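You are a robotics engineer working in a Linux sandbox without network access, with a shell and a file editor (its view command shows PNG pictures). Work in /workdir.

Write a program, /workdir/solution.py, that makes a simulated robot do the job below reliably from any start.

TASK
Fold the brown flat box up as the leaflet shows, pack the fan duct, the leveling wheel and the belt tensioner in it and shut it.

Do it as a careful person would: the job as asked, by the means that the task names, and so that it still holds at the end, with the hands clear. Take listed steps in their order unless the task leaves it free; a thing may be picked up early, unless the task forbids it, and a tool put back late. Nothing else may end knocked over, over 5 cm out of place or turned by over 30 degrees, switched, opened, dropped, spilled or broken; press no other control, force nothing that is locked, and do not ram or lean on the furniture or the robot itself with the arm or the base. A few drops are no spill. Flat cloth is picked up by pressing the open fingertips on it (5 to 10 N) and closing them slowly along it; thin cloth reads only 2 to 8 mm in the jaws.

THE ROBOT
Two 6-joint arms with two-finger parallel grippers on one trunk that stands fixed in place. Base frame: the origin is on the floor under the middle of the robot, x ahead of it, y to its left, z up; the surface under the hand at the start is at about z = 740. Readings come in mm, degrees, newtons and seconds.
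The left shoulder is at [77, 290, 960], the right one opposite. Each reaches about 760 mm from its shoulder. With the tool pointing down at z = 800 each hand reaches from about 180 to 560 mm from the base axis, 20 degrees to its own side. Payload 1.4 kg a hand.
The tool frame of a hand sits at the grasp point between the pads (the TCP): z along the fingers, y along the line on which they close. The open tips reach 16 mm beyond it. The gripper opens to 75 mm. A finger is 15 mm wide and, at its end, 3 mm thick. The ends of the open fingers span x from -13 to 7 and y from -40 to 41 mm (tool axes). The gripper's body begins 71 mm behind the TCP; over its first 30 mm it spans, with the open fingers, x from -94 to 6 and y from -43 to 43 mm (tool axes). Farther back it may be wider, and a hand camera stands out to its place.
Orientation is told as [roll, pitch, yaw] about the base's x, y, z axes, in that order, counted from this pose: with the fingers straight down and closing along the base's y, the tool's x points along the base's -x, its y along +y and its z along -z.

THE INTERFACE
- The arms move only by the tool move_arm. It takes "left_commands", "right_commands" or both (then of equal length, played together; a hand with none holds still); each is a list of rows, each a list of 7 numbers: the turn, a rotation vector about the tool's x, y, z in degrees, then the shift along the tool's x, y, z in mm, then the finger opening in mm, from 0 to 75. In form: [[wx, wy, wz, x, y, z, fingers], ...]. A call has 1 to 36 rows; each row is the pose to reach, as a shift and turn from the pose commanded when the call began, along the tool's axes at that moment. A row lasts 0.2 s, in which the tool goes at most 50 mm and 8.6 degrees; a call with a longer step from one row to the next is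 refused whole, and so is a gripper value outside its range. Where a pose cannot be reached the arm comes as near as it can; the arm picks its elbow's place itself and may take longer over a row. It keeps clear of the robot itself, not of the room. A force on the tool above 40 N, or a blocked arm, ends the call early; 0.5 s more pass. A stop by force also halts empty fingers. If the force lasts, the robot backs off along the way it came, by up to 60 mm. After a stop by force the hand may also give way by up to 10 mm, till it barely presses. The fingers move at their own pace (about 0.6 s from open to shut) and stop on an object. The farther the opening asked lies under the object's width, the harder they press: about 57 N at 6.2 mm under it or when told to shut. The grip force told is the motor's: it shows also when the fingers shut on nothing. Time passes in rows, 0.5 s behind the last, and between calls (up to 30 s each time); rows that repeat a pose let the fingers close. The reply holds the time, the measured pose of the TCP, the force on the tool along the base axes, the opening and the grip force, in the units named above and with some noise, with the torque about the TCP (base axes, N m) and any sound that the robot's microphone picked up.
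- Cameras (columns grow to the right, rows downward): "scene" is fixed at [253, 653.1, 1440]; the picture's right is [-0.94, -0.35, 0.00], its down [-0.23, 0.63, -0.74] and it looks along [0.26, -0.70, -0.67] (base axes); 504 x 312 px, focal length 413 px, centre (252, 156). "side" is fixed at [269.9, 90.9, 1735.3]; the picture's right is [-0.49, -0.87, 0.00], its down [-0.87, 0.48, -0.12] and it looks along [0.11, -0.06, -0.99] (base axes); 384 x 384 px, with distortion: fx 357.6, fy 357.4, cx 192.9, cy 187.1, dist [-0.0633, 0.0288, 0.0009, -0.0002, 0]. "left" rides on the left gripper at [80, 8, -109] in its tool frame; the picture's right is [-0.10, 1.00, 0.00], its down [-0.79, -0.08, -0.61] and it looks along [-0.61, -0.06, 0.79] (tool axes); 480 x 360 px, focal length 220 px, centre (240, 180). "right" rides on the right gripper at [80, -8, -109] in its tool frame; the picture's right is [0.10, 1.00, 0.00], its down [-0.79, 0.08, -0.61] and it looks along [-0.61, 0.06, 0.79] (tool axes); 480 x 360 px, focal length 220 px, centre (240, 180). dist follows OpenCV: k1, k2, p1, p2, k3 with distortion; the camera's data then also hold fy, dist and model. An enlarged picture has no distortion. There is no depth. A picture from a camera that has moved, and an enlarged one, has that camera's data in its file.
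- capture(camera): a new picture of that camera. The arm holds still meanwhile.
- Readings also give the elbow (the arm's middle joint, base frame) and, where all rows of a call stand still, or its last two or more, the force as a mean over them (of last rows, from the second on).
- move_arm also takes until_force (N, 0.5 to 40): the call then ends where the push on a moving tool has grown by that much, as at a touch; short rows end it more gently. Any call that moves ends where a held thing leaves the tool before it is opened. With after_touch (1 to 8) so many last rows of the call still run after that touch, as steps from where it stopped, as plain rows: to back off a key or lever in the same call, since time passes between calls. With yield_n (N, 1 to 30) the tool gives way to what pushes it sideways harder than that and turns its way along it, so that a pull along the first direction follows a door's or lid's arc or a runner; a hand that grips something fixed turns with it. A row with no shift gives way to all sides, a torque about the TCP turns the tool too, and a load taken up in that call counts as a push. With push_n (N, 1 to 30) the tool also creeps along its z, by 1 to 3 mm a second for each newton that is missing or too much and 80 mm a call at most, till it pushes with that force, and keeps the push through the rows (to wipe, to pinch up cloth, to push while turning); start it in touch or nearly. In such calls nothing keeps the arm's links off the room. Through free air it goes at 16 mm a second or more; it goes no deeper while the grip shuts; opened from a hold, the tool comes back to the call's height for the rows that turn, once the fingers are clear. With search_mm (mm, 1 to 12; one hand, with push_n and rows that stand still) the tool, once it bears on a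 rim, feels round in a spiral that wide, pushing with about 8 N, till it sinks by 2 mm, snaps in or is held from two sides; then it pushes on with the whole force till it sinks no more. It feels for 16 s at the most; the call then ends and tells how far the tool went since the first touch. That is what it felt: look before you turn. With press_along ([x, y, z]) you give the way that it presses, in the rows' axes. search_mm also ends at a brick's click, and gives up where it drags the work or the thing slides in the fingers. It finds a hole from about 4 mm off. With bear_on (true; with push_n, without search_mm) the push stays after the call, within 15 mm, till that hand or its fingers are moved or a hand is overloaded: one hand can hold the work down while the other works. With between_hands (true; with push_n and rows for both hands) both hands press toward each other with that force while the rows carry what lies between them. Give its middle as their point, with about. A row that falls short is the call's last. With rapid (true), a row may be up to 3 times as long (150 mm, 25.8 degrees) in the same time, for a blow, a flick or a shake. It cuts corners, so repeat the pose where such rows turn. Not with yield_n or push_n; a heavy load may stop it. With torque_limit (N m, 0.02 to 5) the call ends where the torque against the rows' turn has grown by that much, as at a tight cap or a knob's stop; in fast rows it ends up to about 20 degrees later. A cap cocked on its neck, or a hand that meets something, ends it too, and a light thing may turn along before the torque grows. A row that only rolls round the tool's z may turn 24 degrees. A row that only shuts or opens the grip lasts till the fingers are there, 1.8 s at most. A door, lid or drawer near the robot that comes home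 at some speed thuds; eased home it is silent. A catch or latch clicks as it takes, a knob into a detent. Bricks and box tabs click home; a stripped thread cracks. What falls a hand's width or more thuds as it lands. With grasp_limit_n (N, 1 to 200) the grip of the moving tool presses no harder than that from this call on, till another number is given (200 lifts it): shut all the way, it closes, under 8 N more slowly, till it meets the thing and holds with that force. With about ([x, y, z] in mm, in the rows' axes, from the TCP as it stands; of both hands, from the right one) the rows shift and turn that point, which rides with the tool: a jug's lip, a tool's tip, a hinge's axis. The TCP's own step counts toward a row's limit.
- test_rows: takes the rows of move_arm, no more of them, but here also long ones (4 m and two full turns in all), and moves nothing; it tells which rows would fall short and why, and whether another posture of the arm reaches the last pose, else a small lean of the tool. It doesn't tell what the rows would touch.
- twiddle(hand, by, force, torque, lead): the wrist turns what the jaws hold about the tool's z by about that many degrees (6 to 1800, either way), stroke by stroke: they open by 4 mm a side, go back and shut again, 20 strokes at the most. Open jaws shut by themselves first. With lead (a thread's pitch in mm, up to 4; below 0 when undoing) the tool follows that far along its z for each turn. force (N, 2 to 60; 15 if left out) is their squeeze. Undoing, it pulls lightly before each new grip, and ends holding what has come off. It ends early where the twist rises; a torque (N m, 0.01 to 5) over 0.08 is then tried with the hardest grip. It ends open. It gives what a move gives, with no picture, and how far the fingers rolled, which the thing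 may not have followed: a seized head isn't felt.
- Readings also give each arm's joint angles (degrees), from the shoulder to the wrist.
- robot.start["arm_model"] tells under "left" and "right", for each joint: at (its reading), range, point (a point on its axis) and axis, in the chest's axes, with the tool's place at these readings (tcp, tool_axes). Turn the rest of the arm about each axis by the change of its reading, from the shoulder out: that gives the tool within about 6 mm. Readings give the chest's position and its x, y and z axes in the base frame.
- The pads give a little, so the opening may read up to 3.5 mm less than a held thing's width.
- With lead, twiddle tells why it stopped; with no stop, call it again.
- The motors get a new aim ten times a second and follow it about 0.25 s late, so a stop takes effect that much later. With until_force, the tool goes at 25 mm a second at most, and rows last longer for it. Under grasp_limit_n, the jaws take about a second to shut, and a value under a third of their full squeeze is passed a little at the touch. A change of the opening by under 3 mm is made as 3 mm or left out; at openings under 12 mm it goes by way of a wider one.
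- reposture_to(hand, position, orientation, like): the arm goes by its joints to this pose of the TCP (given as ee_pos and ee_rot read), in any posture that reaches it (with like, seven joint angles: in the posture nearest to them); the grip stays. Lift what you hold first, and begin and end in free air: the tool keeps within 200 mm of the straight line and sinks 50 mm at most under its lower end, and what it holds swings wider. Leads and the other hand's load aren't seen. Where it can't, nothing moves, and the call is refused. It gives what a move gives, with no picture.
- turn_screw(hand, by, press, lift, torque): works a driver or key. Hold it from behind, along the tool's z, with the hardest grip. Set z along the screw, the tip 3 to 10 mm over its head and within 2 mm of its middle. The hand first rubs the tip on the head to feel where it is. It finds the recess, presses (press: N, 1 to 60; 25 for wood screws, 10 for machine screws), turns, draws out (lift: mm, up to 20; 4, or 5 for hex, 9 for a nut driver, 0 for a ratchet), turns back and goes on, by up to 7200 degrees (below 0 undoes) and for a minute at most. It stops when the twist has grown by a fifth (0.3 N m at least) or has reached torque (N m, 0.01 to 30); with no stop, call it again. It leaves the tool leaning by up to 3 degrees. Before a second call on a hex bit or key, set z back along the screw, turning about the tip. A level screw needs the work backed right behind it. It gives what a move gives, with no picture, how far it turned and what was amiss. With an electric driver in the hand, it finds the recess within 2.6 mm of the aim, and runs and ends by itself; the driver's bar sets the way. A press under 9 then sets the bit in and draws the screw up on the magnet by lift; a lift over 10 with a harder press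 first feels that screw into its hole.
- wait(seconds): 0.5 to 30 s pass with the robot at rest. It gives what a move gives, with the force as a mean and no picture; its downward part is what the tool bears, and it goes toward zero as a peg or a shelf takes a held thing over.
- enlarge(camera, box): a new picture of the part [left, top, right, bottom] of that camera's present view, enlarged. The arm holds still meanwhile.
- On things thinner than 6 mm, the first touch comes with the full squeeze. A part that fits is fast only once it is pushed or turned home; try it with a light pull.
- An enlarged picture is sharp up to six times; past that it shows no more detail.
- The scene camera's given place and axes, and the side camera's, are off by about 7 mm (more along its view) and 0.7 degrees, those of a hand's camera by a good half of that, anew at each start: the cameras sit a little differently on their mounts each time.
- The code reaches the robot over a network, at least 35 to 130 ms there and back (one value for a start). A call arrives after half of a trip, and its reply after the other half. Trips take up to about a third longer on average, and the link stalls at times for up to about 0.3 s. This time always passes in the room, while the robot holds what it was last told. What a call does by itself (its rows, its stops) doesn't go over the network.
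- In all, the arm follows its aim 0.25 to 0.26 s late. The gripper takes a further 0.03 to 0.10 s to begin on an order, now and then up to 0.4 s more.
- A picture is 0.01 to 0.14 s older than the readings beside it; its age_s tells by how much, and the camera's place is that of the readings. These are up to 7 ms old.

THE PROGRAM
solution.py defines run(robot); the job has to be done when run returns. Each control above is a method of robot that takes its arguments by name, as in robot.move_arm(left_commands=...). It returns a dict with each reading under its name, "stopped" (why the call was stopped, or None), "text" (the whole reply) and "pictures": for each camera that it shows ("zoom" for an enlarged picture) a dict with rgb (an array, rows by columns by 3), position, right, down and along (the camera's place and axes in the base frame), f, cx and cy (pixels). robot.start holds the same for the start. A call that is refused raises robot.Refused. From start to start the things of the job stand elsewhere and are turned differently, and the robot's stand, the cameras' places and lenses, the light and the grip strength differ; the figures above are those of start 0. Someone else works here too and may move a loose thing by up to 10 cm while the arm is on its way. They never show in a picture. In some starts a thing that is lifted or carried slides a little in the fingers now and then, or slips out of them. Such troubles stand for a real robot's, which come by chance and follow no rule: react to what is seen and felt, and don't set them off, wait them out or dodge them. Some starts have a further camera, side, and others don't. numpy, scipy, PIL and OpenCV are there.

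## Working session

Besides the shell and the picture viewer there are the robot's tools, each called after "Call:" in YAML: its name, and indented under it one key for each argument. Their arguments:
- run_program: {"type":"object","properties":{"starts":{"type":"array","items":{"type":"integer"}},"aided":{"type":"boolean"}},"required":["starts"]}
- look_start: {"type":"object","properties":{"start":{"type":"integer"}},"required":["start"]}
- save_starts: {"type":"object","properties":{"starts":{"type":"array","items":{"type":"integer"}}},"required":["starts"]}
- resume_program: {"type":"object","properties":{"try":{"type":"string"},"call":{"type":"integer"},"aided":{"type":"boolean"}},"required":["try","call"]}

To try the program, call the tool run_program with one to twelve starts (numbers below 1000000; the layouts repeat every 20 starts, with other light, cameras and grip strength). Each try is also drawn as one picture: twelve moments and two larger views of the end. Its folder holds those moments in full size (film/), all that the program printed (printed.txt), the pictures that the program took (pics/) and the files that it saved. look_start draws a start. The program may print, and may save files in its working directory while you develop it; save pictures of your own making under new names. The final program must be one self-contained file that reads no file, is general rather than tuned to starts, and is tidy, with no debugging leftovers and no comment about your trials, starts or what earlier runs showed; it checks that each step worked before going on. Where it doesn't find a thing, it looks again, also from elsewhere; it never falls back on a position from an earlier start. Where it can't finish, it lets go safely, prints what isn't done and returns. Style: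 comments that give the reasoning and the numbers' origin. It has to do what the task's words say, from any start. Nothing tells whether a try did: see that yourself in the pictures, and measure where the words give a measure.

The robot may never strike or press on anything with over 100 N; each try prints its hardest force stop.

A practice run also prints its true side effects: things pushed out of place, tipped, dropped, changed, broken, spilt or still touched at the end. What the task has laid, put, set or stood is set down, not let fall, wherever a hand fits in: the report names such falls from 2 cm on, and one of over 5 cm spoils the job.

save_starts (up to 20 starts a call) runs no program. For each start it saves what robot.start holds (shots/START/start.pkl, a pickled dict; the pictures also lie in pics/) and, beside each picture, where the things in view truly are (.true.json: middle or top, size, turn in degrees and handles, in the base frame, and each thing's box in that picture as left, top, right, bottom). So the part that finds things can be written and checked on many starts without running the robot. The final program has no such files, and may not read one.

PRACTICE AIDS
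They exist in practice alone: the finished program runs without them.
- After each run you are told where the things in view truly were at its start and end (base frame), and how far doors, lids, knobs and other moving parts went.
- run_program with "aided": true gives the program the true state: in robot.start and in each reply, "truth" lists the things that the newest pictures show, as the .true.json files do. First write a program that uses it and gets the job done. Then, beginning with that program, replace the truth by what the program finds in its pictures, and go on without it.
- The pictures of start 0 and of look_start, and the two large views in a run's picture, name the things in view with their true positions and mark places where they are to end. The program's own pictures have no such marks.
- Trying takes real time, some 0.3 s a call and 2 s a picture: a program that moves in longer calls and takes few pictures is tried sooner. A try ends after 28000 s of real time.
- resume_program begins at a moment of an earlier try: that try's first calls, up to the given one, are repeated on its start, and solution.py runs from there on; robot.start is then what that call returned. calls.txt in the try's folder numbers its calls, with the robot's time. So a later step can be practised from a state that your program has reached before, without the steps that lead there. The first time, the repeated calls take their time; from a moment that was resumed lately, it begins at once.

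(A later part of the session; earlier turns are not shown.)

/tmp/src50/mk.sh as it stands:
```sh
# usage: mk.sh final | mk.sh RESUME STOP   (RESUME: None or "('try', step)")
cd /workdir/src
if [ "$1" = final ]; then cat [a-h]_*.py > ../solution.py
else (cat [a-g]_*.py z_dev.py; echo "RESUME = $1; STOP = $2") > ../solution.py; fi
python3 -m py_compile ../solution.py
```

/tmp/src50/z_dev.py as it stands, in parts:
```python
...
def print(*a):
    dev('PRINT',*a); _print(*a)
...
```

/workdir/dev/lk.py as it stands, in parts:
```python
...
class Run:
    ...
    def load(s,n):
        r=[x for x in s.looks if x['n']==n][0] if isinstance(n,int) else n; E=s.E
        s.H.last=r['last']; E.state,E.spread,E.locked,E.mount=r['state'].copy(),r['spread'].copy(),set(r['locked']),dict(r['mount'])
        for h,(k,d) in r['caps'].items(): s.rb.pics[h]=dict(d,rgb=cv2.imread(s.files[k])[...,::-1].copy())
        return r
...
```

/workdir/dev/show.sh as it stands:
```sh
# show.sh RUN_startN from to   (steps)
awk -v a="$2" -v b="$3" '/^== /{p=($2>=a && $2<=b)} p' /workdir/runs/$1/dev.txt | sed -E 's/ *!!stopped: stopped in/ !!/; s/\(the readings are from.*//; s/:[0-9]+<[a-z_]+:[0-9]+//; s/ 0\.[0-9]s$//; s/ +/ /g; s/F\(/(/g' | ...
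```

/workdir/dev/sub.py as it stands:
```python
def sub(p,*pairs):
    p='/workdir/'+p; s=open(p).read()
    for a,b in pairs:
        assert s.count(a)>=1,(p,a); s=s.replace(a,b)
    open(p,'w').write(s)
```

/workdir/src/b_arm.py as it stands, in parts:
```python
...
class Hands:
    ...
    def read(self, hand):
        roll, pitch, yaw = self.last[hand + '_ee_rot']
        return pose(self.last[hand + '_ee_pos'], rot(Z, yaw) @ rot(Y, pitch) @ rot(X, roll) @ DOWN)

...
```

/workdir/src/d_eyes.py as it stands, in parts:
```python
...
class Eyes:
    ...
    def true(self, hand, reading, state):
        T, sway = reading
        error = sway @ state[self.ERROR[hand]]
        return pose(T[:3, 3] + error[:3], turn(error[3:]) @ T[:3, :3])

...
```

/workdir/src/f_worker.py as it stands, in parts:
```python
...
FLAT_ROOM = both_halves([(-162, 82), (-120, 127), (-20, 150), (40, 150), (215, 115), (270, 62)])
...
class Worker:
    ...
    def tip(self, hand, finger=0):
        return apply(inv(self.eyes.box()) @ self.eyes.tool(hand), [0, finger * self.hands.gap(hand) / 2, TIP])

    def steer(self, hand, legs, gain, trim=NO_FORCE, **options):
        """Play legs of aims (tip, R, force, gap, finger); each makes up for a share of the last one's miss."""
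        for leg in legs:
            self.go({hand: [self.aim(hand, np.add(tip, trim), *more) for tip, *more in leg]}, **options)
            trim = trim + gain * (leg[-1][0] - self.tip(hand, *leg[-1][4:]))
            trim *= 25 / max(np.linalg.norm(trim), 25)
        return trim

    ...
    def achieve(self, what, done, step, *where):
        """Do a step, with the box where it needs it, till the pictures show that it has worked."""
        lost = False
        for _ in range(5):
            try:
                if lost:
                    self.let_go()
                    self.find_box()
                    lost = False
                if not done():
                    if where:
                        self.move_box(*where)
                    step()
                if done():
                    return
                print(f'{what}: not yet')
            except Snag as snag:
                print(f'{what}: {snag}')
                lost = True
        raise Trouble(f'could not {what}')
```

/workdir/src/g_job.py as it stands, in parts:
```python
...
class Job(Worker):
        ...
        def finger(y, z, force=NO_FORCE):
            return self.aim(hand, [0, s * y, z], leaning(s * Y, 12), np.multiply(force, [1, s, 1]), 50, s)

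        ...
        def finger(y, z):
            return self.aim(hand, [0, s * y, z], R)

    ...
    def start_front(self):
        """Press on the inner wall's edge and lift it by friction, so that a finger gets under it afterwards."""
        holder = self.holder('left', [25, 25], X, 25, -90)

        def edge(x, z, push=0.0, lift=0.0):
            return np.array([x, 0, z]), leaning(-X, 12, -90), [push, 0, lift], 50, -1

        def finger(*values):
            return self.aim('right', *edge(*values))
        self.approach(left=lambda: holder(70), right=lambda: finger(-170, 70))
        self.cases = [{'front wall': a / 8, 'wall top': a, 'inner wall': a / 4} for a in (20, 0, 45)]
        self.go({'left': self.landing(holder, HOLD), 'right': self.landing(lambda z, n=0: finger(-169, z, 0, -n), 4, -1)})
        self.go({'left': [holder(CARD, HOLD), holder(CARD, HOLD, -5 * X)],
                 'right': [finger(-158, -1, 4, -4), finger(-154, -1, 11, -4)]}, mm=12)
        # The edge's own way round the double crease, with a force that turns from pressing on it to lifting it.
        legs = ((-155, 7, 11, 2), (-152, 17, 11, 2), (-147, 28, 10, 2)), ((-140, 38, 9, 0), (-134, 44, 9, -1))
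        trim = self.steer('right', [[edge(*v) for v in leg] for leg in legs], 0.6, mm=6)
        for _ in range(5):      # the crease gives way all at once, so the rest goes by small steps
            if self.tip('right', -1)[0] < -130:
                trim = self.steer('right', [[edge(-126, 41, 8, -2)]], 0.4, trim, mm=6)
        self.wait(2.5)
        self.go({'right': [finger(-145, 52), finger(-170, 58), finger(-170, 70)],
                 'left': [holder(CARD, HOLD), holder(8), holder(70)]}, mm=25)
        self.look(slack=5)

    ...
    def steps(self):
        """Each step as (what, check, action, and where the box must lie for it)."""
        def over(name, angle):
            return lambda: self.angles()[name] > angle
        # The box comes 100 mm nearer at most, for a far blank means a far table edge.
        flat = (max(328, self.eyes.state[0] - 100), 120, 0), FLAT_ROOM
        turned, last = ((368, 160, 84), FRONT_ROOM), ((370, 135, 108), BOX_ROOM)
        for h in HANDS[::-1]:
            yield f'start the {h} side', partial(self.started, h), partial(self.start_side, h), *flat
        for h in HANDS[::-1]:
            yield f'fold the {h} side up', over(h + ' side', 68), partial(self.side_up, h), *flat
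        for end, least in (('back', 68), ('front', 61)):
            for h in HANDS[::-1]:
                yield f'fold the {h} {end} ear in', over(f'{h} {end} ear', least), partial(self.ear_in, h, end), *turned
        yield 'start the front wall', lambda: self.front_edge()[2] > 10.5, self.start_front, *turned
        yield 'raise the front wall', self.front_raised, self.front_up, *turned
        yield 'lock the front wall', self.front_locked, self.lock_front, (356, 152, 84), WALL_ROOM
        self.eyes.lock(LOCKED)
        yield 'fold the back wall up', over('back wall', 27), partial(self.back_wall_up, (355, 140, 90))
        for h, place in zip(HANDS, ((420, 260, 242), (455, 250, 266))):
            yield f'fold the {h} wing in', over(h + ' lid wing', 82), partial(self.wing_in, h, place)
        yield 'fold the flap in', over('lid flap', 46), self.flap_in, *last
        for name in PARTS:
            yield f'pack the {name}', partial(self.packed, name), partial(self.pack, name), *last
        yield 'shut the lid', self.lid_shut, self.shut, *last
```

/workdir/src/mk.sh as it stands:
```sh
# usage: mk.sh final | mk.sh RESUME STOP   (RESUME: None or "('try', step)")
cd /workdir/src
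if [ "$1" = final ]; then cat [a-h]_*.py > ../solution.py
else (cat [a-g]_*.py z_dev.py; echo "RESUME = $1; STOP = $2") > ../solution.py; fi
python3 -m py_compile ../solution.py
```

```bash
cd /workdir && sh dev/show.sh 064_start15 0 1 200 | sed -n '9,90p' | grep -v travel | cut -c1-130
```

```text
 19 20 go_split L(1 116 75) g50 (2 0 -1) R(0 -97 71) g0 (-1 -1 0) 
 21 LOOK rl [sc 254 n 278 sh 0.92 su 0] at(325 141 2) err(6 4 -1)
 22 24 go_split L(2 114 6) g50 (-1 -0 5) R(-2 -102 -2) g0 (-0 -1 24) 
 23 26 go_split L(2 96 6) g51 (1 10 8) R(-2 -98 -1) g0 (2 -3 22) 
 24 27 go_split L(2 95 7) g51 (2 12 -2) 
 25 28 go_split L(1 95 27) g51 (1 10 -1) | box(320 137 3 6) RS 6
 26 29 go_split L(1 91 49) g51 (0 11 -0) | box(319 136 3 11) RS 11 LS 4 BW 3
 27 30 go_split L(1 86 70) g51 (0 11 1) | box(320 134 3 16) RS 16 LS 7
 28 31 go_split L(0 79 88) g51 (0 10 1) | box(320 132 3 21) RS 20 LS 13 BW 6 WT -3 IW -2
 29 32 go_split L(-1 32 113) g50 (-0 0 -2) | box(319 137 3 2) RS 2 LS 9 BW 0
 30 33 go_split L(5 18 129) g50 (-0 0 -1) 
 31 34 go_split L(5 5 144) g50 (1 -1 -1) 
 32 35 go_split L(6 -7 156) g50 (-1 1 -1) 
 33 36 go_split L(6 -20 169) g50 (-1 2 -0) 
 34 40 start_side:1162 R(-2 -98 -1) g0 (0 -4 23) 
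 35 43 go_split L(-1 115 58) g50 (-2 0 -1) 
 36 45 go_split L(-1 116 73) g50 (-0 -0 -1) R(-1 -97 68) g0 (2 1 -1) | box(319 138 3 0) WT -1
 38 LOOK lr [sc 255 n 280 sh 0.92 su 5] at(325 142 2) err(6 3 -1) LS 8/9 RS 4/4 RW 2/1
PRINT start the right side: not yet
 39 46 go_split L(-1 115 74) g50 (-1 -0 -1) R(-0 -97 67) g0 (-0 -1 -0) 
 41 LOOK rl [sc 253 n 279 sh 0.91 su 0] at(325 142 2) err(6 4 -1)
 42 50 go_split L(2 115 6) g50 (1 1 6) R(-2 -100 -2) g0 (0 -2 24) | box(319 138 3 2)
 43 52 go_split L(2 93 7) g51 (-3 11 6) R(-1 -99 -1) g0 (1 -5 23) | box(319 138 3 1) LS 14
 44 53 go_split L(2 92 8) g51 (0 10 0) | box(319 138 3 0) LS 17 RS -0
 45 54 go_split L(2 89 28) g51 (-0 9 1) | box(319 137 3 4) RS 4 LS 26
 46 55 go_split L(2 84 49) g51 (0 8 0) | box(319 136 3 10) RS 10 LS 28 BW 3
 47 56 go_split L(2 76 71) g51 (2 7 0) | box(320 134 3 16) RS 16
 48 57 go_split L(2 65 90) g51 (0 6 0) | box(320 132 3 20) RS 20 LS 37 BW 6
 49 58 go_split L(3 50 104) g50 (-1 4 -3) | box(320 131 3 23) RS 22 LS 56 RW 2
 50 59 go_split L(4 21 129) g50 (-2 2 -2) | box(320 138 3 2) RS 2 BW 0 LS 32
 51 60 go_split L(4 6 143) g50 (-2 2 -0) 
 52 61 go_split L(4 -6 157) g50 (-0 -0 -4) 
 53 62 go_split L(5 -20 169) g50 (-1 0 -1) 
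 54 66 start_side:1162 R(-1 -98 -1) g0 (1 -4 23) 
 55 68 go_split L(1 116 58) g50 (3 -1 -0) 
 56 70 go_split L(-1 115 72) g50 (-0 1 -2) R(-0 -96 66) g0 (3 2 -1) | box(320 138 3 0) RS 5
 58 LOOK lr [sc 241 n 271 sh 0.91 su 11] at(325 141 2) err(6 3 -1) LS 31/32 RS 6/5 RW 3/1
PRINT start the right side: not yet
 59 73 go_split L(0 141 71) g0 (-2 -2 0) R(-0 -96 67) g0 (0 -1 -0) 
 61 LOOK rl [sc 229 n 258 sh 0.90 su 1] at(325 142 2) err(5 3 -1)
 62 77 go_split L(1 139 8) g0 (-1 -1 1) R(-2 -101 -2) g0 (-1 -1 23) | box(320 138 3 3) RS 3
 63 79 go_split L(-1 97 13) g0 (0 3 0) R(-2 -98 -1) g0 (0 -4 25) | box(320 138 3 2) LS 48
 64 80 go_split L(-1 97 13) g0 (1 2 0) 
 65 81 go_split L(-1 94 33) g0 (1 3 -1) | box(320 137 3 9) LS 43 RS 9 BW 2
 66 82 go_split L(-1 87 53) g0 (3 1 -3) | box(320 135 3 15) RS 15
 67 83 go_split L(-2 82 69) g0 (2 3 -3) | box(320 133 3 20) LS 39 RS 20 BW 6
 68 84 go_split L(-1 78 82) g0 (-3 1 -2) | box(320 132 3 23) LS 46 RS 23
 69 85 go_split L(-1 74 97) g0 (-0 2 -3) | LS 63
 70 86 go_split L(-2 53 119) g0 (1 1 -2) | box(320 138 3 2) RS 2 LS 34 BW 0
 71 87 go_split L(-3 40 134) g0 (3 2 -0) 
 72 88 go_split L(-3 26 145) g0 (0 1 -1) 
 73 89 go_split L(-3 11 156) g0 (-2 0 -1) 
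 74 93 start_side:1162 R(-2 -97 -1) g0 (-0 -4 23) | box(320 139 3 2)
 75 95 go_split L(-1 139 54) g0 (-3 -2 1) 
 76 97 go_split L(-1 139 68) g0 (-0 0 -0) R(-3 -97 68) g0 (0 -0 -1) | box(320 139 3 0) RS 6
 78 LOOK lr [sc 227 n 257 sh 0.90 su 3] at(326 142 2) err(6 2 -1) LS 33/34 RS 6/6 RW 1/2
PRINT start the right side: not yet
PRINT Not done: could not start the right side.
 79 99 go_split L(-0 177 105) g20 (-0 -1 -2) 
 80 101 go_split R(-5 -123 115) g20 (3 2 -1) 
 81 103 go_split L(-21 287 219) g75 (0 -1 -2) 
 82 105 go_split R(-5 -312 192) g75 (2 1 -1) 
 83 107 
END {'LS': 34, 'BW': 0, 'LBE': -1, 'RS': 6, 'FW': 1, 'LID': 0, 'LFE': 0, 'RFE': 0, 'LW': 0, 'RBE': 1, 'WT': -1, 'IW': -1, 'RW': 2}
```

```bash
cd /workdir && grep -n -A8 "def slab" dev/plan.py; grep -n -A22 "def hits" dev/plan.py; ls runs/064_start15/film
```

```text
27:def slab(P):
28-    d=np.maximum(np.abs(P-[45,0,830])-[123,400,30],0); return np.linalg.norm(d,axis=1).min()
29-def box_slab(box,ang):
30-    M=folded(ang); return min(slab(apply(box@M[n],GRID[n][-60:])) for n in ('lid','lid flap','left lid wing','right lid wing'))
31-def hits(T,gap,box,ang,skip=(),m=3):
32-    M=folded(ang); Ti=inv(T)@box
33-    out=[n for n in PANELS if n not in skip and inside(apply(Ti@M[n],GRID[n]),gap,m).any()]
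34-    P=apply(T,HULL[min(HULL,key=lambda g:abs(g-gap))][:-4])
35-    if P[:,2].min()<742 : out.append('table')
31:def hits(T,gap,box,ang,skip=(),m=3):
32-    M=folded(ang); Ti=inv(T)@box
33-    out=[n for n in PANELS if n not in skip and inside(apply(Ti@M[n],GRID[n]),gap,m).any()]
34-    P=apply(T,HULL[min(HULL,key=lambda g:abs(g-gap))][:-4])
35-    if P[:,2].min()<742 : out.append('table')
36-    if slab(P)<SLABM: out.append('slab')
37-    if np.hypot(P[:,0]+43,P[:,1]).min()<45: out.append('mast')
38-    for y in (300,-300):
39-        if ((np.hypot(P[:,0]-60,P[:,1]-y)<85)&(P[:,2]<1010)).any(): out.append('base')
40-    return out
41-def links(hand,q):
42-    a=ARM[hand]; T=a.chest; pts=[]
43-    for point,axis,angle in zip(a.points,a.axes,q-a.zero):
44-        pts.append(apply(T,point)); R=turn(axis*angle); T=T@pose(point-R@point,R)
45-    return np.array(pts)
46-def cloud(hand,T,q,gap):
47-    L=links(hand,q); s=np.linspace(0,1,10)[:,None]
48-    arm=np.vstack([L[1]+(L[2]-L[1])*s,L[2]+(L[3]-L[2])*s])
49-    return apply(T,HULL[min(HULL,key=lambda g:abs(g-gap))][::3]),arm
50-from scipy.spatial.distance import cdist
51-def apart(A,B):
52-    return min(cdist(A[0],B[0]).min(),cdist(A[0],B[1]).min()-38,cdist(A[1],B[0]).min()-38,cdist(A[1],B[1]).min()-76)
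53-def ik(hand,T,q=None):
00_0s.png
01_13s.png
02_19s.png
03_30s.png
04_43s.png
05_50s.png
06_61s.png
07_68s.png
08_83s.png
09_95s.png
10_101s.png
11_107s.png
```

View /workdir/runs/064_start15/film/08_83s.png

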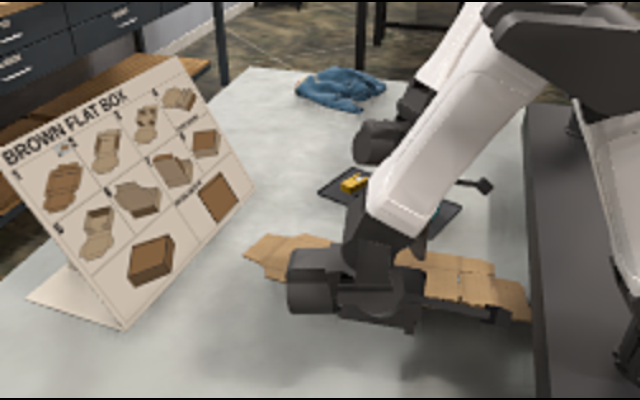

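```bash
cd /workdir && python3 - <<'E'
import json,glob
for k in range(20):
    T={}
    for f in glob.glob(f'shots/{k}/pics/*.true.json'):
        for t in json.load(open(f))['things']: T[t['name']]=t
    b=T['brown flat box']
    o=[(n,[round(v) for v in t['centre']],[round(v) for v in t.get('size',[])],round(t.get('yaw',0))) for n,t in T.items() if 'leaflet' in n or 'sheet' in n or 'card' in n]
    print(k,[round(v) for v in b['centre'][:2]],round(b['yaw']+90),o, [n for n in T if not n.startswith('brown') and n not in ('fan duct','leveling wheel','belt tensioner','spares tray')])
E
```

```text
0 [347, 92] 7 [] []
1 [329, 150] -16 [] ['folded green t-shirt']
2 [417, 220] 11 [] ['folded green t-shirt']
3 [326, 135] 12 [] []
4 [377, 76] -3 [] []
5 [345, 157] 6 [] []
6 [343, 132] 6 [] []
7 [425, 127] -11 [] []
8 [449, 145] 20 [] ['folded green t-shirt']
9 [392, 67] 14 [] []
10 [450, 88] -6 [] []
11 [392, 201] 4 [] []
12 [404, 107] -27 [] []
13 [328, 144] 32 [] []
14 [354, 60] -3 [] []
15 [318, 114] 4 [] []
16 [377, 181] 11 [] []
17 [448, 136] 19 [] ['folded green t-shirt']
18 [362, 222] -25 [] ['folded green t-shirt']
19 [346, 139] 30 [] []
```

```bash
cd /workdir && python3 - <<'E'
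import pickle,numpy as np,cv2
tiles=[]
for k in (15,3,1,13,6,5,0,18,14,19,4,16):
    S=pickle.load(open(f'shots/{k}/start.pkl','rb')); p=S['pictures']['scene']
    xs,ys=np.meshgrid(np.arange(100,900,2.5),np.arange(500,-300,-2.5))
    P=np.stack([xs,ys,np.full_like(xs,740)],-1)-p['position']
    z=P@np.array(p['along']); u=p['cx']+p['f']*(P@np.array(p['right']))/z; v=p['cy']+p['f']*(P@np.array(p['down']))/z
    im=cv2.remap(np.asarray(p['rgb']),np.float32(u),np.float32(v),cv2.INTER_LINEAR)
    for x in (168,620,700): cv2.line(im,(int((x-100)/2.5),0),(int((x-100)/2.5),319),(255,0,0),1)
    cv2.putText(im,str(k),(40,20),0,0.7,(255,255,0),2); tiles.append(im)
cv2.imwrite('/tmp/m.png',np.vstack([np.hstack(tiles[i:i+4]) for i in (0,4,8)])[...,::-1])
E
```

```text
(no output)
```

View /tmp/m.png

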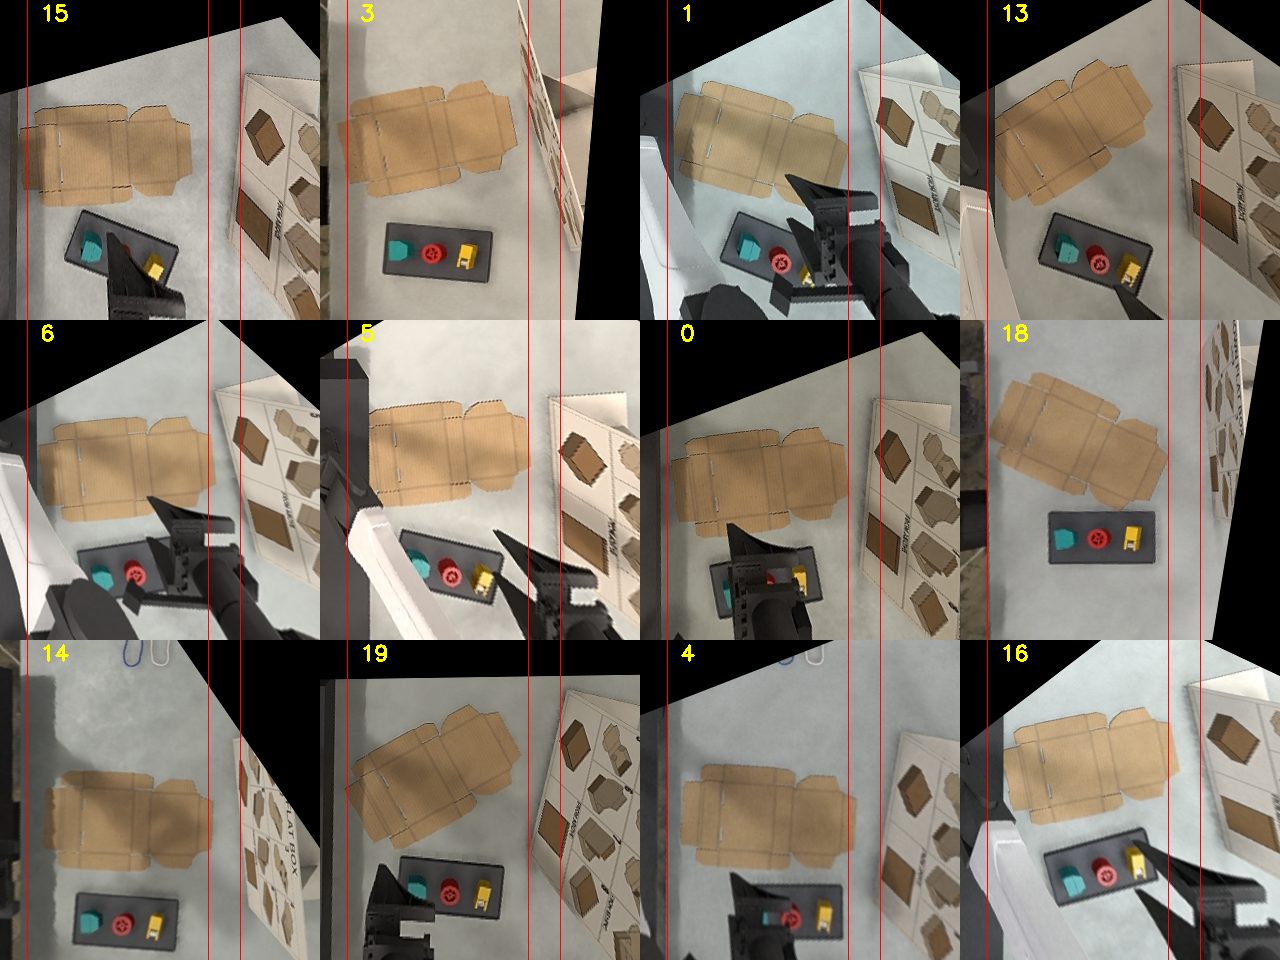

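```bash
cd /workdir && sh dev/show.sh 060_start31 8 8 200 | head -32 | cut -c1-140;  sh dev/show.sh 060_start6 8 8 200 | cut -c1-140; sh dev/show.sh 060_start20 8 8 200 | cut -c1-140
```

```text
== 8 start the front wall (call 169)
170 295 travel L(23 27 66) g0 (-0 -0 -1) R(-151 3 73) g50 (-7 5 0) 
172 LOOK lr [sc 273 n 266 sh 0.91 su 2] at(372 246 83) err(2 2 0)
173 299 start_front:1233 L(26 23 0) g0 (-0 1 24) R(-154 1 5) g50 (1 -0 6) 
174 301 start_front:1234 L(24 24 1) g0 (6 -1 24) R(-128 2 8) g50 (-4 -4 4) 
175 304 steer R(-79 3 55) g50 (5 -3 -2) 
176 306 steer R(-89 -0 58) g50 (-2 3 -1) 
177 309 start_front:1242 L(24 24 1) g0 (5 -2 23) R(-89 -0 58) g50 (-1 1 0) 
178 311 start_front:1243 L(23 25 67) g0 (0 1 -2) R(-154 3 68) g50 (-0 0 -2) 
180 LOOK lr [sc 274 n 265 sh 0.91 su 3] at(372 245 84) err(2 2 1) FW -3/0 WT 10/-0 IW -4/-0
PRINT start the front wall: not yet
181 312 travel L(23 25 67) g0 (-1 -1 -1) R(-154 3 67) g50 (2 -0 -1) 
183 LOOK lr [sc 272 n 264 sh 0.90 su 0] at(372 245 84) err(2 2 1) WT 9/-0
184 316 start_front:1233 L(26 22 1) g0 (-0 -1 23) R(-154 1 5) g50 (1 -0 6) 
185 319 start_front:1234 L(23 23 1) g0 (5 -2 24) R(-129 2 7) g50 (-15 5 3) 
186 322 steer R(-118 1 47) g50 (-9 1 1) | IW 12 WT 14 FW 13
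187 323 steer R(-118 2 45) g50 (-11 1 2) 
188 324 steer R(-121 2 35) g50 (-8 -1 3) | FW 7
189 325 steer R(-122 1 31) g51 (-11 -0 3) | WT 12
190 326 steer R(-120 1 33) g51 (-11 -1 2) 
191 327 steer R(-118 1 36) g51 (-15 2 3) | WT 14
192 328 steer R(-118 1 36) g51 (-9 -3 2) 
193 331 start_front:1242 L(24 23 1) g0 (5 -1 24) R(-118 1 36) g51 (-8 -2 3) 
194 333 start_front:1243 L(23 26 65) g0 (1 -0 -2) R(-153 3 67) g50 (-1 2 -1) | IW -0 WT -0 FW 1
196 LOOK lr [sc 276 n 265 sh 0.91 su 3] at(371 245 84) err(1 3 1) FW -3/1 WT 10/-0 IW -4/-0
PRINT start the front wall: not yet
197 334 travel L(23 25 66) g0 (0 1 -0) R(-154 2 69) g50 (7 -6 -1) 
199 LOOK lr [sc 273 n 265 sh 0.90 su 0] at(371 245 84) err(1 3 1) WT 9/-0
200 338 start_front:1233 L(27 23 1) g0 (0 1 24) R(-155 0 5) g50 (-1 1 6) 
201 341 start_front:1234 L(24 23 1) g0 (5 -0 23) R(-128 1 7) g50 (-8 -1 4) 
202 344 steer R(-117 1 49) g50 (-15 5 1) | box(373 243 83 0) IW 13 WT 14 FW 15
203 345 steer R(-119 1 42) g50 (-9 1 2) | FW 11
== 8 start the front wall (call 116)
117 194 travel L(24 25 68) g0 (0 -0 -0) R(-146 0 76) g51 (-1 -0 1) 
119 LOOK lr [sc 252 n 237 sh 0.91 su 1] at(373 157 84) err(-0 -1 -0)
120 198 start_front:1233 L(27 23 1) g0 (0 -1 23) R(-145 -1 6) g50 (-0 -0 6) 
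121 200 start_front:1234 L(25 24 1) g0 (5 -2 22) R(-128 1 8) g52 (-12 3 4) 
122 202 steer R(-71 -4 59) g51 (0 0 -1) | box(372 158 84 0)
123 204 steer R(-84 -2 59) g51 (-0 1 -3) | box(372 157 84 0)
124 207 start_front:1242 L(24 24 1) g0 (5 -1 23) R(-84 -2 59) g51 (-0 1 -0) 
125 210 start_front:1243 L(25 25 69) g0 (-1 0 -2) R(-147 2 72) g51 (0 -0 -0) 
127 LOOK lr [sc 250 n 246 sh 0.89 su 4] at(372 157 84) err(-0 -0 -0) FW -3/0 WT 10/-0 IW -4/-0
PRINT start the front wall: not yet
128 211 travel L(24 24 70) g0 (-1 -1 -1) R(-146 2 73) g51 (2 -1 -0) 
130 LOOK lr [sc 246 n 242 sh 0.88 su 0] at(372 156 84) err(-1 -0 -0) WT 9/-0
131 215 start_front:1233 L(28 24 1) g0 (-1 -1 23) R(-145 -1 6) g50 (0 0 5) 
132 217 start_front:1234 L(25 25 1) g0 (4 -2 22) R(-128 1 7) g52 (-12 3 4) 
133 220 steer R(-72 -5 59) g51 (1 -1 -1) | box(372 158 84 0)
134 221 steer R(-84 -3 60) g51 (-1 1 -0) | box(372 157 84 0)
135 224 start_front:1242 L(25 25 1) g0 (3 -1 22) R(-84 -3 60) g51 (-2 2 -0) 
136 226 start_front:1243 L(24 28 68) g0 (0 0 -2) R(-147 1 72) g51 (1 -3 -1) 
138 LOOK lr [sc 251 n 246 sh 0.90 su 4] at(372 156 84) err(-0 -0 0) FW -3/0 WT 10/-0 IW -4/-0
PRINT start the front wall: not yet
139 228 travel L(24 27 68) g0 (-0 0 -1) R(-147 1 72) g51 (-0 -2 -1) 
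141 LOOK lr [sc 243 n 243 sh 0.88 su 0] at(372 157 84) err(-0 -0 0) WT 8/-0
142 232 start_front:1233 L(26 24 1) g0 (-1 0 23) R(-146 -0 5) g50 (-1 1 5) 
143 234 start_front:1234 L(24 25 1) g0 (4 0 22) R(-128 1 7) g52 (-5 -6 2) | box(371 157 84 0)
144 236 steer R(-70 -6 60) g51 (2 -2 -1) | box(371 158 84 0)
145 238 steer R(-85 -2 58) g51 (-3 3 0) 
146 241 start_front:1242 L(24 25 1) g0 (4 0 21) R(-84 -4 60) g51 (-0 1 -0) | box(371 157 84 0)
147 244 start_front:1243 L(24 27 69) g0 (0 1 -1) R(-146 1 72) g51 (5 -4 -2) 
149 LOOK lr [sc 246 n 243 sh 0.89 su 3] at(372 156 84) err(-1 -1 0) FW -3/0 WT 10/-0 IW -4/0
PRINT start the front wall: not yet
150 245 travel L(25 26 69) g0 (0 1 -0) R(-146 2 71) g51 (0 -0 -0) 
152 LOOK lr [sc 244 n 241 sh 0.89 su 0] at(372 156 84) err(-1 -1 0) WT 8/-0
153 249 start_front:1233 L(26 23 1) g0 (0 -3 21) R(-145 -2 5) g50 (1 -0 5) 
154 251 start_front:1234 L(25 24 1) g0 (4 -1 22) R(-128 -1 7) g52 (-5 -4 3) | box(371 158 84 0)
155 253 steer R(-118 -1 45) g52 (-14 6 2) | IW 13 WT 14 FW 12
156 254 steer R(-103 -0 54) g51 (-13 6 4) | WT 36
157 258 start_front:1242 L(25 24 1) g0 (4 -2 23) R(-92 -1 58) g51 (-6 1 2) | WT 56
158 260 start_front:1243 L(25 28 69) g0 (-0 2 -1) R(-146 0 72) g51 (5 -5 -2) | IW 1 WT 27 FW -0
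160 LOOK lr [sc 233 n 234 sh 0.86 su 0] at(372 157 84) err(-1 -1 0) FW 2/-0 WT 19/27 IW 5/1
== 8 start the front wall (call 116)
117 195 travel L(25 25 69) g0 (-1 -0 -1) R(-145 1 78) g51 (-1 1 -0) 
119 LOOK lr [sc 264 n 256 sh 0.88 su 1] at(375 155 84) err(0 0 0)
120 199 start_front:1233 L(27 25 0) g0 (1 -0 22) R(-144 0 6) g51 (-1 1 5) 
121 202 start_front:1234 L(25 25 1) g0 (5 -3 21) R(-128 1 8) g52 (-11 2 3) 
122 204 steer R(-72 -4 61) g49 (-1 2 -2) 
123 206 steer R(-83 -3 60) g49 (-0 -0 -2) 
124 209 start_front:1242 L(25 26 1) g0 (5 -2 22) R(-83 -3 60) g49 (-1 1 -0) | box(375 154 84 0)
125 211 start_front:1243 L(24 26 69) g0 (0 -0 -2) R(-146 2 72) g49 (1 -1 -3) 
127 LOOK lr [sc 253 n 251 sh 0.88 su 4] at(374 155 84) err(1 1 0) FW -3/0 WT 11/-0 IW -4/-0
PRINT start the front wall: not yet
128 213 travel L(25 25 69) g0 (0 -0 -1) R(-146 1 71) g49 (-1 -1 -0) 
130 LOOK lr [sc 259 n 254 sh 0.88 su 0] at(374 155 84) err(0 1 0) WT 9/-0
131 217 start_front:1233 L(27 25 -0) g0 (-0 -2 21) R(-145 0 6) g49 (2 -3 5) 
132 219 start_front:1234 L(25 25 0) g0 (4 -3 20) R(-129 1 7) g50 (-6 -5 2) | box(375 155 84 0)
133 222 steer R(-71 -5 63) g49 (-4 5 -0) | box(375 155 85 0)
134 224 steer R(-85 -4 58) g49 (-5 6 -0) | box(375 154 85 0)
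135 227 start_front:1242 L(24 26 0) g0 (4 -2 20) R(-84 -3 58) g49 (-2 1 -1) 
136 229 start_front:1243 L(26 26 67) g0 (-0 2 -2) R(-146 2 72) g49 (0 -0 -2) 
138 LOOK lr [sc 249 n 248 sh 0.87 su 3] at(374 155 85) err(1 1 -0) FW -3/0 WT 10/-0 IW -3/0
PRINT start the front wall: not yet
139 230 travel L(25 26 67) g0 (1 1 -0) R(-146 2 71) g49 (0 0 -1) 
141 LOOK lr [sc 258 n 254 sh 0.88 su 0] at(374 154 85) err(0 1 -0) WT 9/-0
142 234 start_front:1233 L(27 25 0) g0 (-1 -1 23) R(-145 -0 6) g49 (1 -1 5) 
143 236 start_front:1234 L(25 25 1) g0 (5 -2 21) R(-129 1 7) g50 (-12 3 4) | box(374 154 85 0)
144 239 steer R(-120 1 44) g50 (-13 1 1) | IW 13 WT 14 FW 12
145 240 steer R(-69 -3 62) g49 (-1 2 1) | FW -0 WT 6 IW -2
146 243 start_front:1242 L(25 25 1) g0 (5 -2 22) R(-66 -5 63) g49 (-0 -0 1) 
147 246 start_front:1243 L(23 26 69) g0 (0 1 -2) R(-147 2 72) g49 (0 1 -1) 
149 LOOK lr [sc 273 n 262 sh 0.91 su 3] at(373 154 85) err(0 1 -0) FW -2/-0 WT 11/6 IW -2/-2
PRINT start the front wall: not yet
150 247 travel L(23 25 70) g0 (0 -1 0) R(-146 2 72) g49 (0 0 -0) 
152 LOOK lr [sc 272 n 262 sh 0.91 su 0] at(374 154 85) err(0 0 -0)
153 251 start_front:1233 L(26 27 -0) g0 (0 -1 22) R(-144 -1 6) g49 (-1 1 5) 
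154 253 start_front:1234 L(24 27 0) g0 (5 -2 22) R(-128 1 7) g50 (-7 -3 3) 
155 256 steer R(-107 -0 50) g49 (-8 1 0) | IW 14 WT 40 FW 6
156 257 steer R(-95 -1 55) g49 (-4 1 0) | IW 10 WT 56 FW 11
157 260 start_front:1242 L(24 27 0) g0 (6 -1 21) R(-94 -0 55) g49 (-4 0 1) 
158 263 start_front:1243 L(24 26 69) g0 (0 -3 -2) R(-147 1 72) g49 (2 0 -0) | IW 1 WT 29 FW -0
160 LOOK lr [sc 274 n 267 sh 0.89 su 0] at(373 155 85) err(1 1 -0) FW 1/-0 WT 21/29 IW 7/1
```

```bash
cd /workdir && python3 - <<'E'
exec(open('dev/sub.py').read())
sub('src/g_job.py',
("""finger(-154, -1, 11, -4)]}, mm=12)
        # The edge's own way round the double crease, with a force that turns from pressing on it to lifting it.
        legs = ((-155, 7, 11, 2), (-152, 17, 11, 2), (-147, 28, 10, 2)), ((-140, 38, 9, 0), (-134, 44, 9, -1))
        trim = self.steer('right', [[edge(*v) for v in leg] for leg in legs], 0.6, mm=6)
        for _ in range(5):      # the crease gives way all at once, so the rest goes by small steps
            if self.tip('right', -1)[0] < -130:
                trim = self.steer('right', [[edge(-126, 41, 8, -2)]], 0.4, trim, mm=6)
""","""finger(-154, -1, 14, -4)]}, mm=12)
        # The edge's own way round the double crease. Pressed with 15 N, that yields when the edge is 38 mm high;
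        # any higher, the fingertip slips off. It gives way all at once, so the press grows by small steps.
        trim = self.steer('right', [[edge(x, z, 14, -1) for x, z in ((-155, 3), (-155, 9), (-152, 17), (-148, 25))]],
                          0.6, mm=6)
        for x, z in [(-143, 32), (-138, 36)] + [(-130, 38)] * 6:
            if self.tip('right', -1)[0] < -128:
                trim = self.steer('right', [[edge(x, z, 13, -1)]], 0.4, trim, mm=4)
"""),
("""        # The box comes 100 mm nearer at most, for a far blank means a far table edge.
        flat = (max(328, self.eyes.state[0] - 100), 120, 0), FLAT_ROOM
""","""        # The stand overhangs the table up to x = 168, and the blank's front edge must rise clear of it.
        flat = (352, 120, 0), FLAT_ROOM
"""))
sub('src/f_worker.py',("""        lost = False
        for _ in range(5):""","""        lost = False
        for _ in range(8):"""))
E
sh src/mk.sh "('060_start6', 8)" 9
```

```text
(no output)
```

Call:
resume_program:
  try: "060_start6"
  call: 116
  aided: true

```text
start 6: the program ran to its end; ended at 281 s after 50 calls; force stops 0; side effects: none; picture: runs/065_start6/film.png
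truly, at the start (base frame, mm): brown flat box middle [343.0, 132.0, 741.0], turned -84.0 degrees; fan duct middle [331.0, -127.0, 753.0], turned -74.0 degrees; brown flat box inside top [345.0, 132.0, 743.0], turned -84.0 degrees; leveling wheel middle [410.0, -113.0, 753.0], turned -80.0 degrees; belt tensioner middle [489.0, -100.0, 753.0], turned -88.0 degrees; brown flat box left side middle [333.0, 235.0, 741.0], turned to 0.0 degrees (shut 90.0, open 0.0); brown flat box back wall middle [431.0, 141.0, 741.0], turned to -0.0 degrees (shut 90.0, open 0.0); brown flat box left back ear middle [420.0, 243.0, 741.0], turned to 0.0 degrees (shut 90.0, open 0.0); brown flat box front wall middle [256.0, 123.0, 741.0], turned to -0.0 degrees (shut 90.0, open 0.0); brown flat box left front ear middle [243.0, 225.0, 741.0], turned to -0.0 degrees (shut 90.0, open 0.0); brown flat box wall top middle [231.0, 121.0, 741.0], turned to -0.0 degrees (shut 90.0, open 0.0); brown flat box right side middle [354.0, 29.0, 741.0], turned to 0.0 degrees (shut 90.0, open 0.0); brown flat box right back ear middle [441.0, 39.0, 741.0], turned to 0.0 degrees (shut 90.0, open 0.0); brown flat box lid middle [514.0, 149.0, 741.0], turned to -0.0 degrees (shut 90.0, open 0.0); brown flat box inner wall middle [206.0, 118.0, 741.0], turned to 0.0 degrees (shut 90.0, open 0.0); brown flat box left lid wing middle [507.0, 242.0, 741.0], turned to 0.0 degrees (shut 90.0, open 0.0)
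truly, at the end (base frame, mm): brown flat box middle [371.0, 159.0, 741.0], turned -6.0 degrees; fan duct middle [331.0, -127.0, 753.0], turned -74.0 degrees; brown flat box inside top [371.0, 160.0, 743.0], turned -6.0 degrees; leveling wheel middle [410.0, -113.0, 753.0], turned -80.0 degrees; belt tensioner middle [489.0, -100.0, 753.0], turned -88.0 degrees; spares tray middle [410.0, -113.0, 744.0], turned -80.0 degrees; brown flat box left lid wing middle [295.0, 341.0, 747.0], turned to 1.2 degrees (shut 90.0, open 0.0); brown flat box lid flap middle [395.0, 407.0, 751.0], turned to -0.0 degrees (shut 90.0, open 0.0); brown flat box lid middle [388.0, 329.0, 747.0], turned to -0.8 degrees (shut 90.0, open 0.0); brown flat box inner wall middle [361.0, 60.0, 802.0], turned to 0.9 degrees (shut 90.0, open 0.0); brown flat box left back ear middle [313.0, 231.0, 769.0], turned to 83.4 degrees (shut 90.0, open 0.0); brown flat box wall top middle [361.0, 64.0, 778.0], turned to 27.1 degrees (shut 90.0, open 0.0); brown flat box back wall middle [379.0, 246.0, 743.0], turned to 3.5 degrees (shut 90.0, open 0.0); brown flat box right lid wing middle [480.0, 322.0, 748.0], turned to 1.3 degrees (shut 90.0, open 0.0); brown flat box front wall middle [363.0, 79.0, 758.0], turned to 50.7 degrees (shut 90.0, open 0.0); brown flat box left front ear middle [301.0, 94.0, 770.0], turned to 73.8 degrees (shut 90.0, open 0.0)
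truly, parts that move: brown flat box left side turns from 90 (shut) to 0 (open) degrees: 0 at the start, 0 to 73.9 on the way, 72.7 at the end; brown flat box back wall turns from 90 (shut) to 0 (open) degrees: -0 at the start, -0 to 3.5 on the way, 3.5 at the end; brown flat box left back ear turns from 90 (shut) to 0 (open) degrees: 0 at the start, 0 to 83.5 on the way, 83.4 at the end; brown flat box front wall turns from 90 (shut) to 0 (open) degrees: -0 at the start, -0 to 91.5 on the way, 50.7 at the end; brown flat box left front ear turns from 90 (shut) to 0 (open) degrees: -0 at the start, -0 to 93.6 on the way, 73.8 at the end; brown flat box wall top turns from 90 (shut) to 0 (open) degrees: -0 at the start, -0.5 to 74.1 on the way, 27.1 at the end; brown flat box right side turns from 90 (shut) to 0 (open) degrees: 0 at the start, 0 to 75.2 on the way, 73.1 at the end; brown flat box right back ear turns from 90 (shut) to 0 (open) degrees: 0 at the start, 0 to 85.6 on the way, 85.5 at the end
start the front wall: not yet
start the front wall: not yet
```

```bash
cd /workdir; sh dev/show.sh 065_start6 8 9 200 | cut -c1-140
```

```text
== 8 start the front wall (call 116)
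117 193 travel L(24 25 69) g0 (1 -1 -1) R(-145 -0 76) g51 (-0 -1 0) 
119 LOOK lr [sc 247 n 234 sh 0.90 su 1] at(373 156 84) err(-0 -1 -0)
120 197 start_front:1262 L(27 24 1) g0 (1 -0 24) R(-144 -1 6) g50 (1 -1 5) 
121 200 start_front:1263 L(25 24 1) g0 (4 1 23) R(-127 1 8) g52 (-12 -1 3) | box(372 158 84 0)
122 202 steer R(-122 1 32) g52 (-8 -4 -0) | IW 10 WT 10 FW 5
123 203 steer R(-64 -3 57) g51 (1 -0 -2) | FW 1 WT -0 IW -0
124 206 start_front:1272 L(25 24 1) g0 (5 -0 22) R(-53 -5 64) g51 (2 0 -0) 
125 208 start_front:1273 L(24 25 70) g0 (0 -1 -3) R(-147 1 71) g51 (-0 0 -2) 
127 LOOK lr [sc 244 n 241 sh 0.88 su 4] at(372 156 84) err(-1 -1 -0) FW -3/1 WT 10/-0 IW -4/-0
PRINT start the front wall: not yet
128 209 travel L(24 25 69) g0 (-0 0 -1) R(-147 0 72) g51 (4 -4 -2) 
130 LOOK lr [sc 239 n 238 sh 0.88 su 0] at(372 156 84) err(-1 -1 -0) WT 9/-0
131 213 start_front:1262 L(28 25 1) g0 (-0 -1 23) R(-146 -1 5) g50 (1 -1 5) 
132 216 start_front:1263 L(25 26 1) g0 (5 1 22) R(-127 0 7) g52 (-15 2 1) 
133 218 steer R(-121 0 32) g52 (-13 0 1) | IW 11 WT 12 FW 5
134 219 steer R(-59 -4 60) g51 (1 -1 -1) | FW 1 WT -0 IW -0
135 222 start_front:1272 L(25 26 1) g0 (4 -0 22) R(-53 -5 63) g51 (2 -2 -1) 
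136 224 start_front:1273 L(24 27 68) g0 (1 -0 -1) R(-147 1 72) g51 (-2 3 -2) 
138 LOOK lr [sc 251 n 246 sh 0.89 su 3] at(372 157 84) err(-1 -1 0) FW -3/1 WT 10/-0 IW -4/-0
PRINT start the front wall: not yet
139 225 travel L(23 27 69) g0 (1 1 2) R(-147 1 73) g51 (-1 1 0) 
141 LOOK lr [sc 251 n 245 sh 0.89 su 0] at(372 157 84) err(-1 -0 0) WT 9/-0
142 229 start_front:1262 L(28 24 1) g0 (-1 0 23) R(-145 -1 5) g50 (0 0 4) 
143 232 start_front:1263 L(25 25 1) g0 (6 -1 24) R(-127 0 7) g52 (-19 5 4) | box(371 158 84 0)
144 234 steer R(-122 0 34) g52 (-13 3 -1) | IW 11 WT 11 FW 7
145 235 steer R(-118 0 42) g52 (-11 1 2) | IW 14 WT 15 FW 9
146 236 steer R(-60 -3 65) g51 (-4 4 1) | FW 0 IW 1
147 239 start_front:1272 L(25 25 1) g0 (5 -2 23) R(-46 -6 72) g51 (1 0 0) 
148 241 start_front:1273 L(24 28 69) g0 (1 -2 -2) R(-147 1 72) g51 (0 -0 -0) 
150 LOOK lr [sc 254 n 248 sh 0.90 su 1] at(372 157 84) err(-1 -1 0) FW 0/0 WT 14/13 IW 0/1
== 9 raise the front wall (call 150)
151 243 travel L(-0 26 69) g0 (1 -1 1) R(-155 -0 79) g40 (4 -6 -2) 
153 LOOK lr [sc 261 n 244 sh 0.93 su 0] at(372 157 84) err(-1 -1 0)
154 248 front_up:1298 L(1 25 1) g0 (4 -1 23) R(-125 -2 24) g40 (-3 0 0) | IW 6 WT 20 FW 4
155 250 front_up:1302 R(-125 -0 30) g2 (-2 0 -1) | IW 14 WT 34 FW 8
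156 254 front_up:1306 R(-106 2 36) g2 (-15 5 2) | IW 11 WT 74
157 256 front_up:1307 L(1 26 1) g0 (4 -1 24) R(-106 1 36) g2 (-11 -0 2) 
158 261 front_up:1313 R(-63 1 74) g2 (-15 6 -2) | IW -9 WT 5 FW 91 LFE 93 RFE 93 RS 73
159 266 front_up:1315 L(1 26 1) g0 (3 -0 24) R(-63 1 74) g2 (-7 -1 -2) | box(371 159 84 0)
160 271 front_up:1317 L(-0 28 6) g0 (0 1 -0) R(-109 1 101) g36 (-2 1 -3) | IW 1 WT 27 LFE 74 FW 51 RFE 74
161 273 front_up:1320 L(0 27 68) g0 (0 -1 -1) R(-134 1 109) g39 (4 -5 -0) 
163 LOOK lr [sc 269 n 266 sh 0.92 su 2] at(372 158 84) err(-1 -1 0) FW 49/51 WT 19/27 IW 12/1 LS 73/73 LFE 72/74 RS 77/73 RFE 70/74
164 277 travel L(249 110 219) g75 (-2 3 -2) 
165 279 travel R(-334 9 194) g75 (1 -1 -1) 
166 282 
END {'LS': 73, 'BW': 4, 'LBE': 83, 'FW': 51, 'LFE': 74, 'WT': 27, 'RS': 73, 'RBE': 86, 'LID': -1, 'IW': 1, 'LW': 1, 'RFE': 74, 'RW': 1, 'LF'
```

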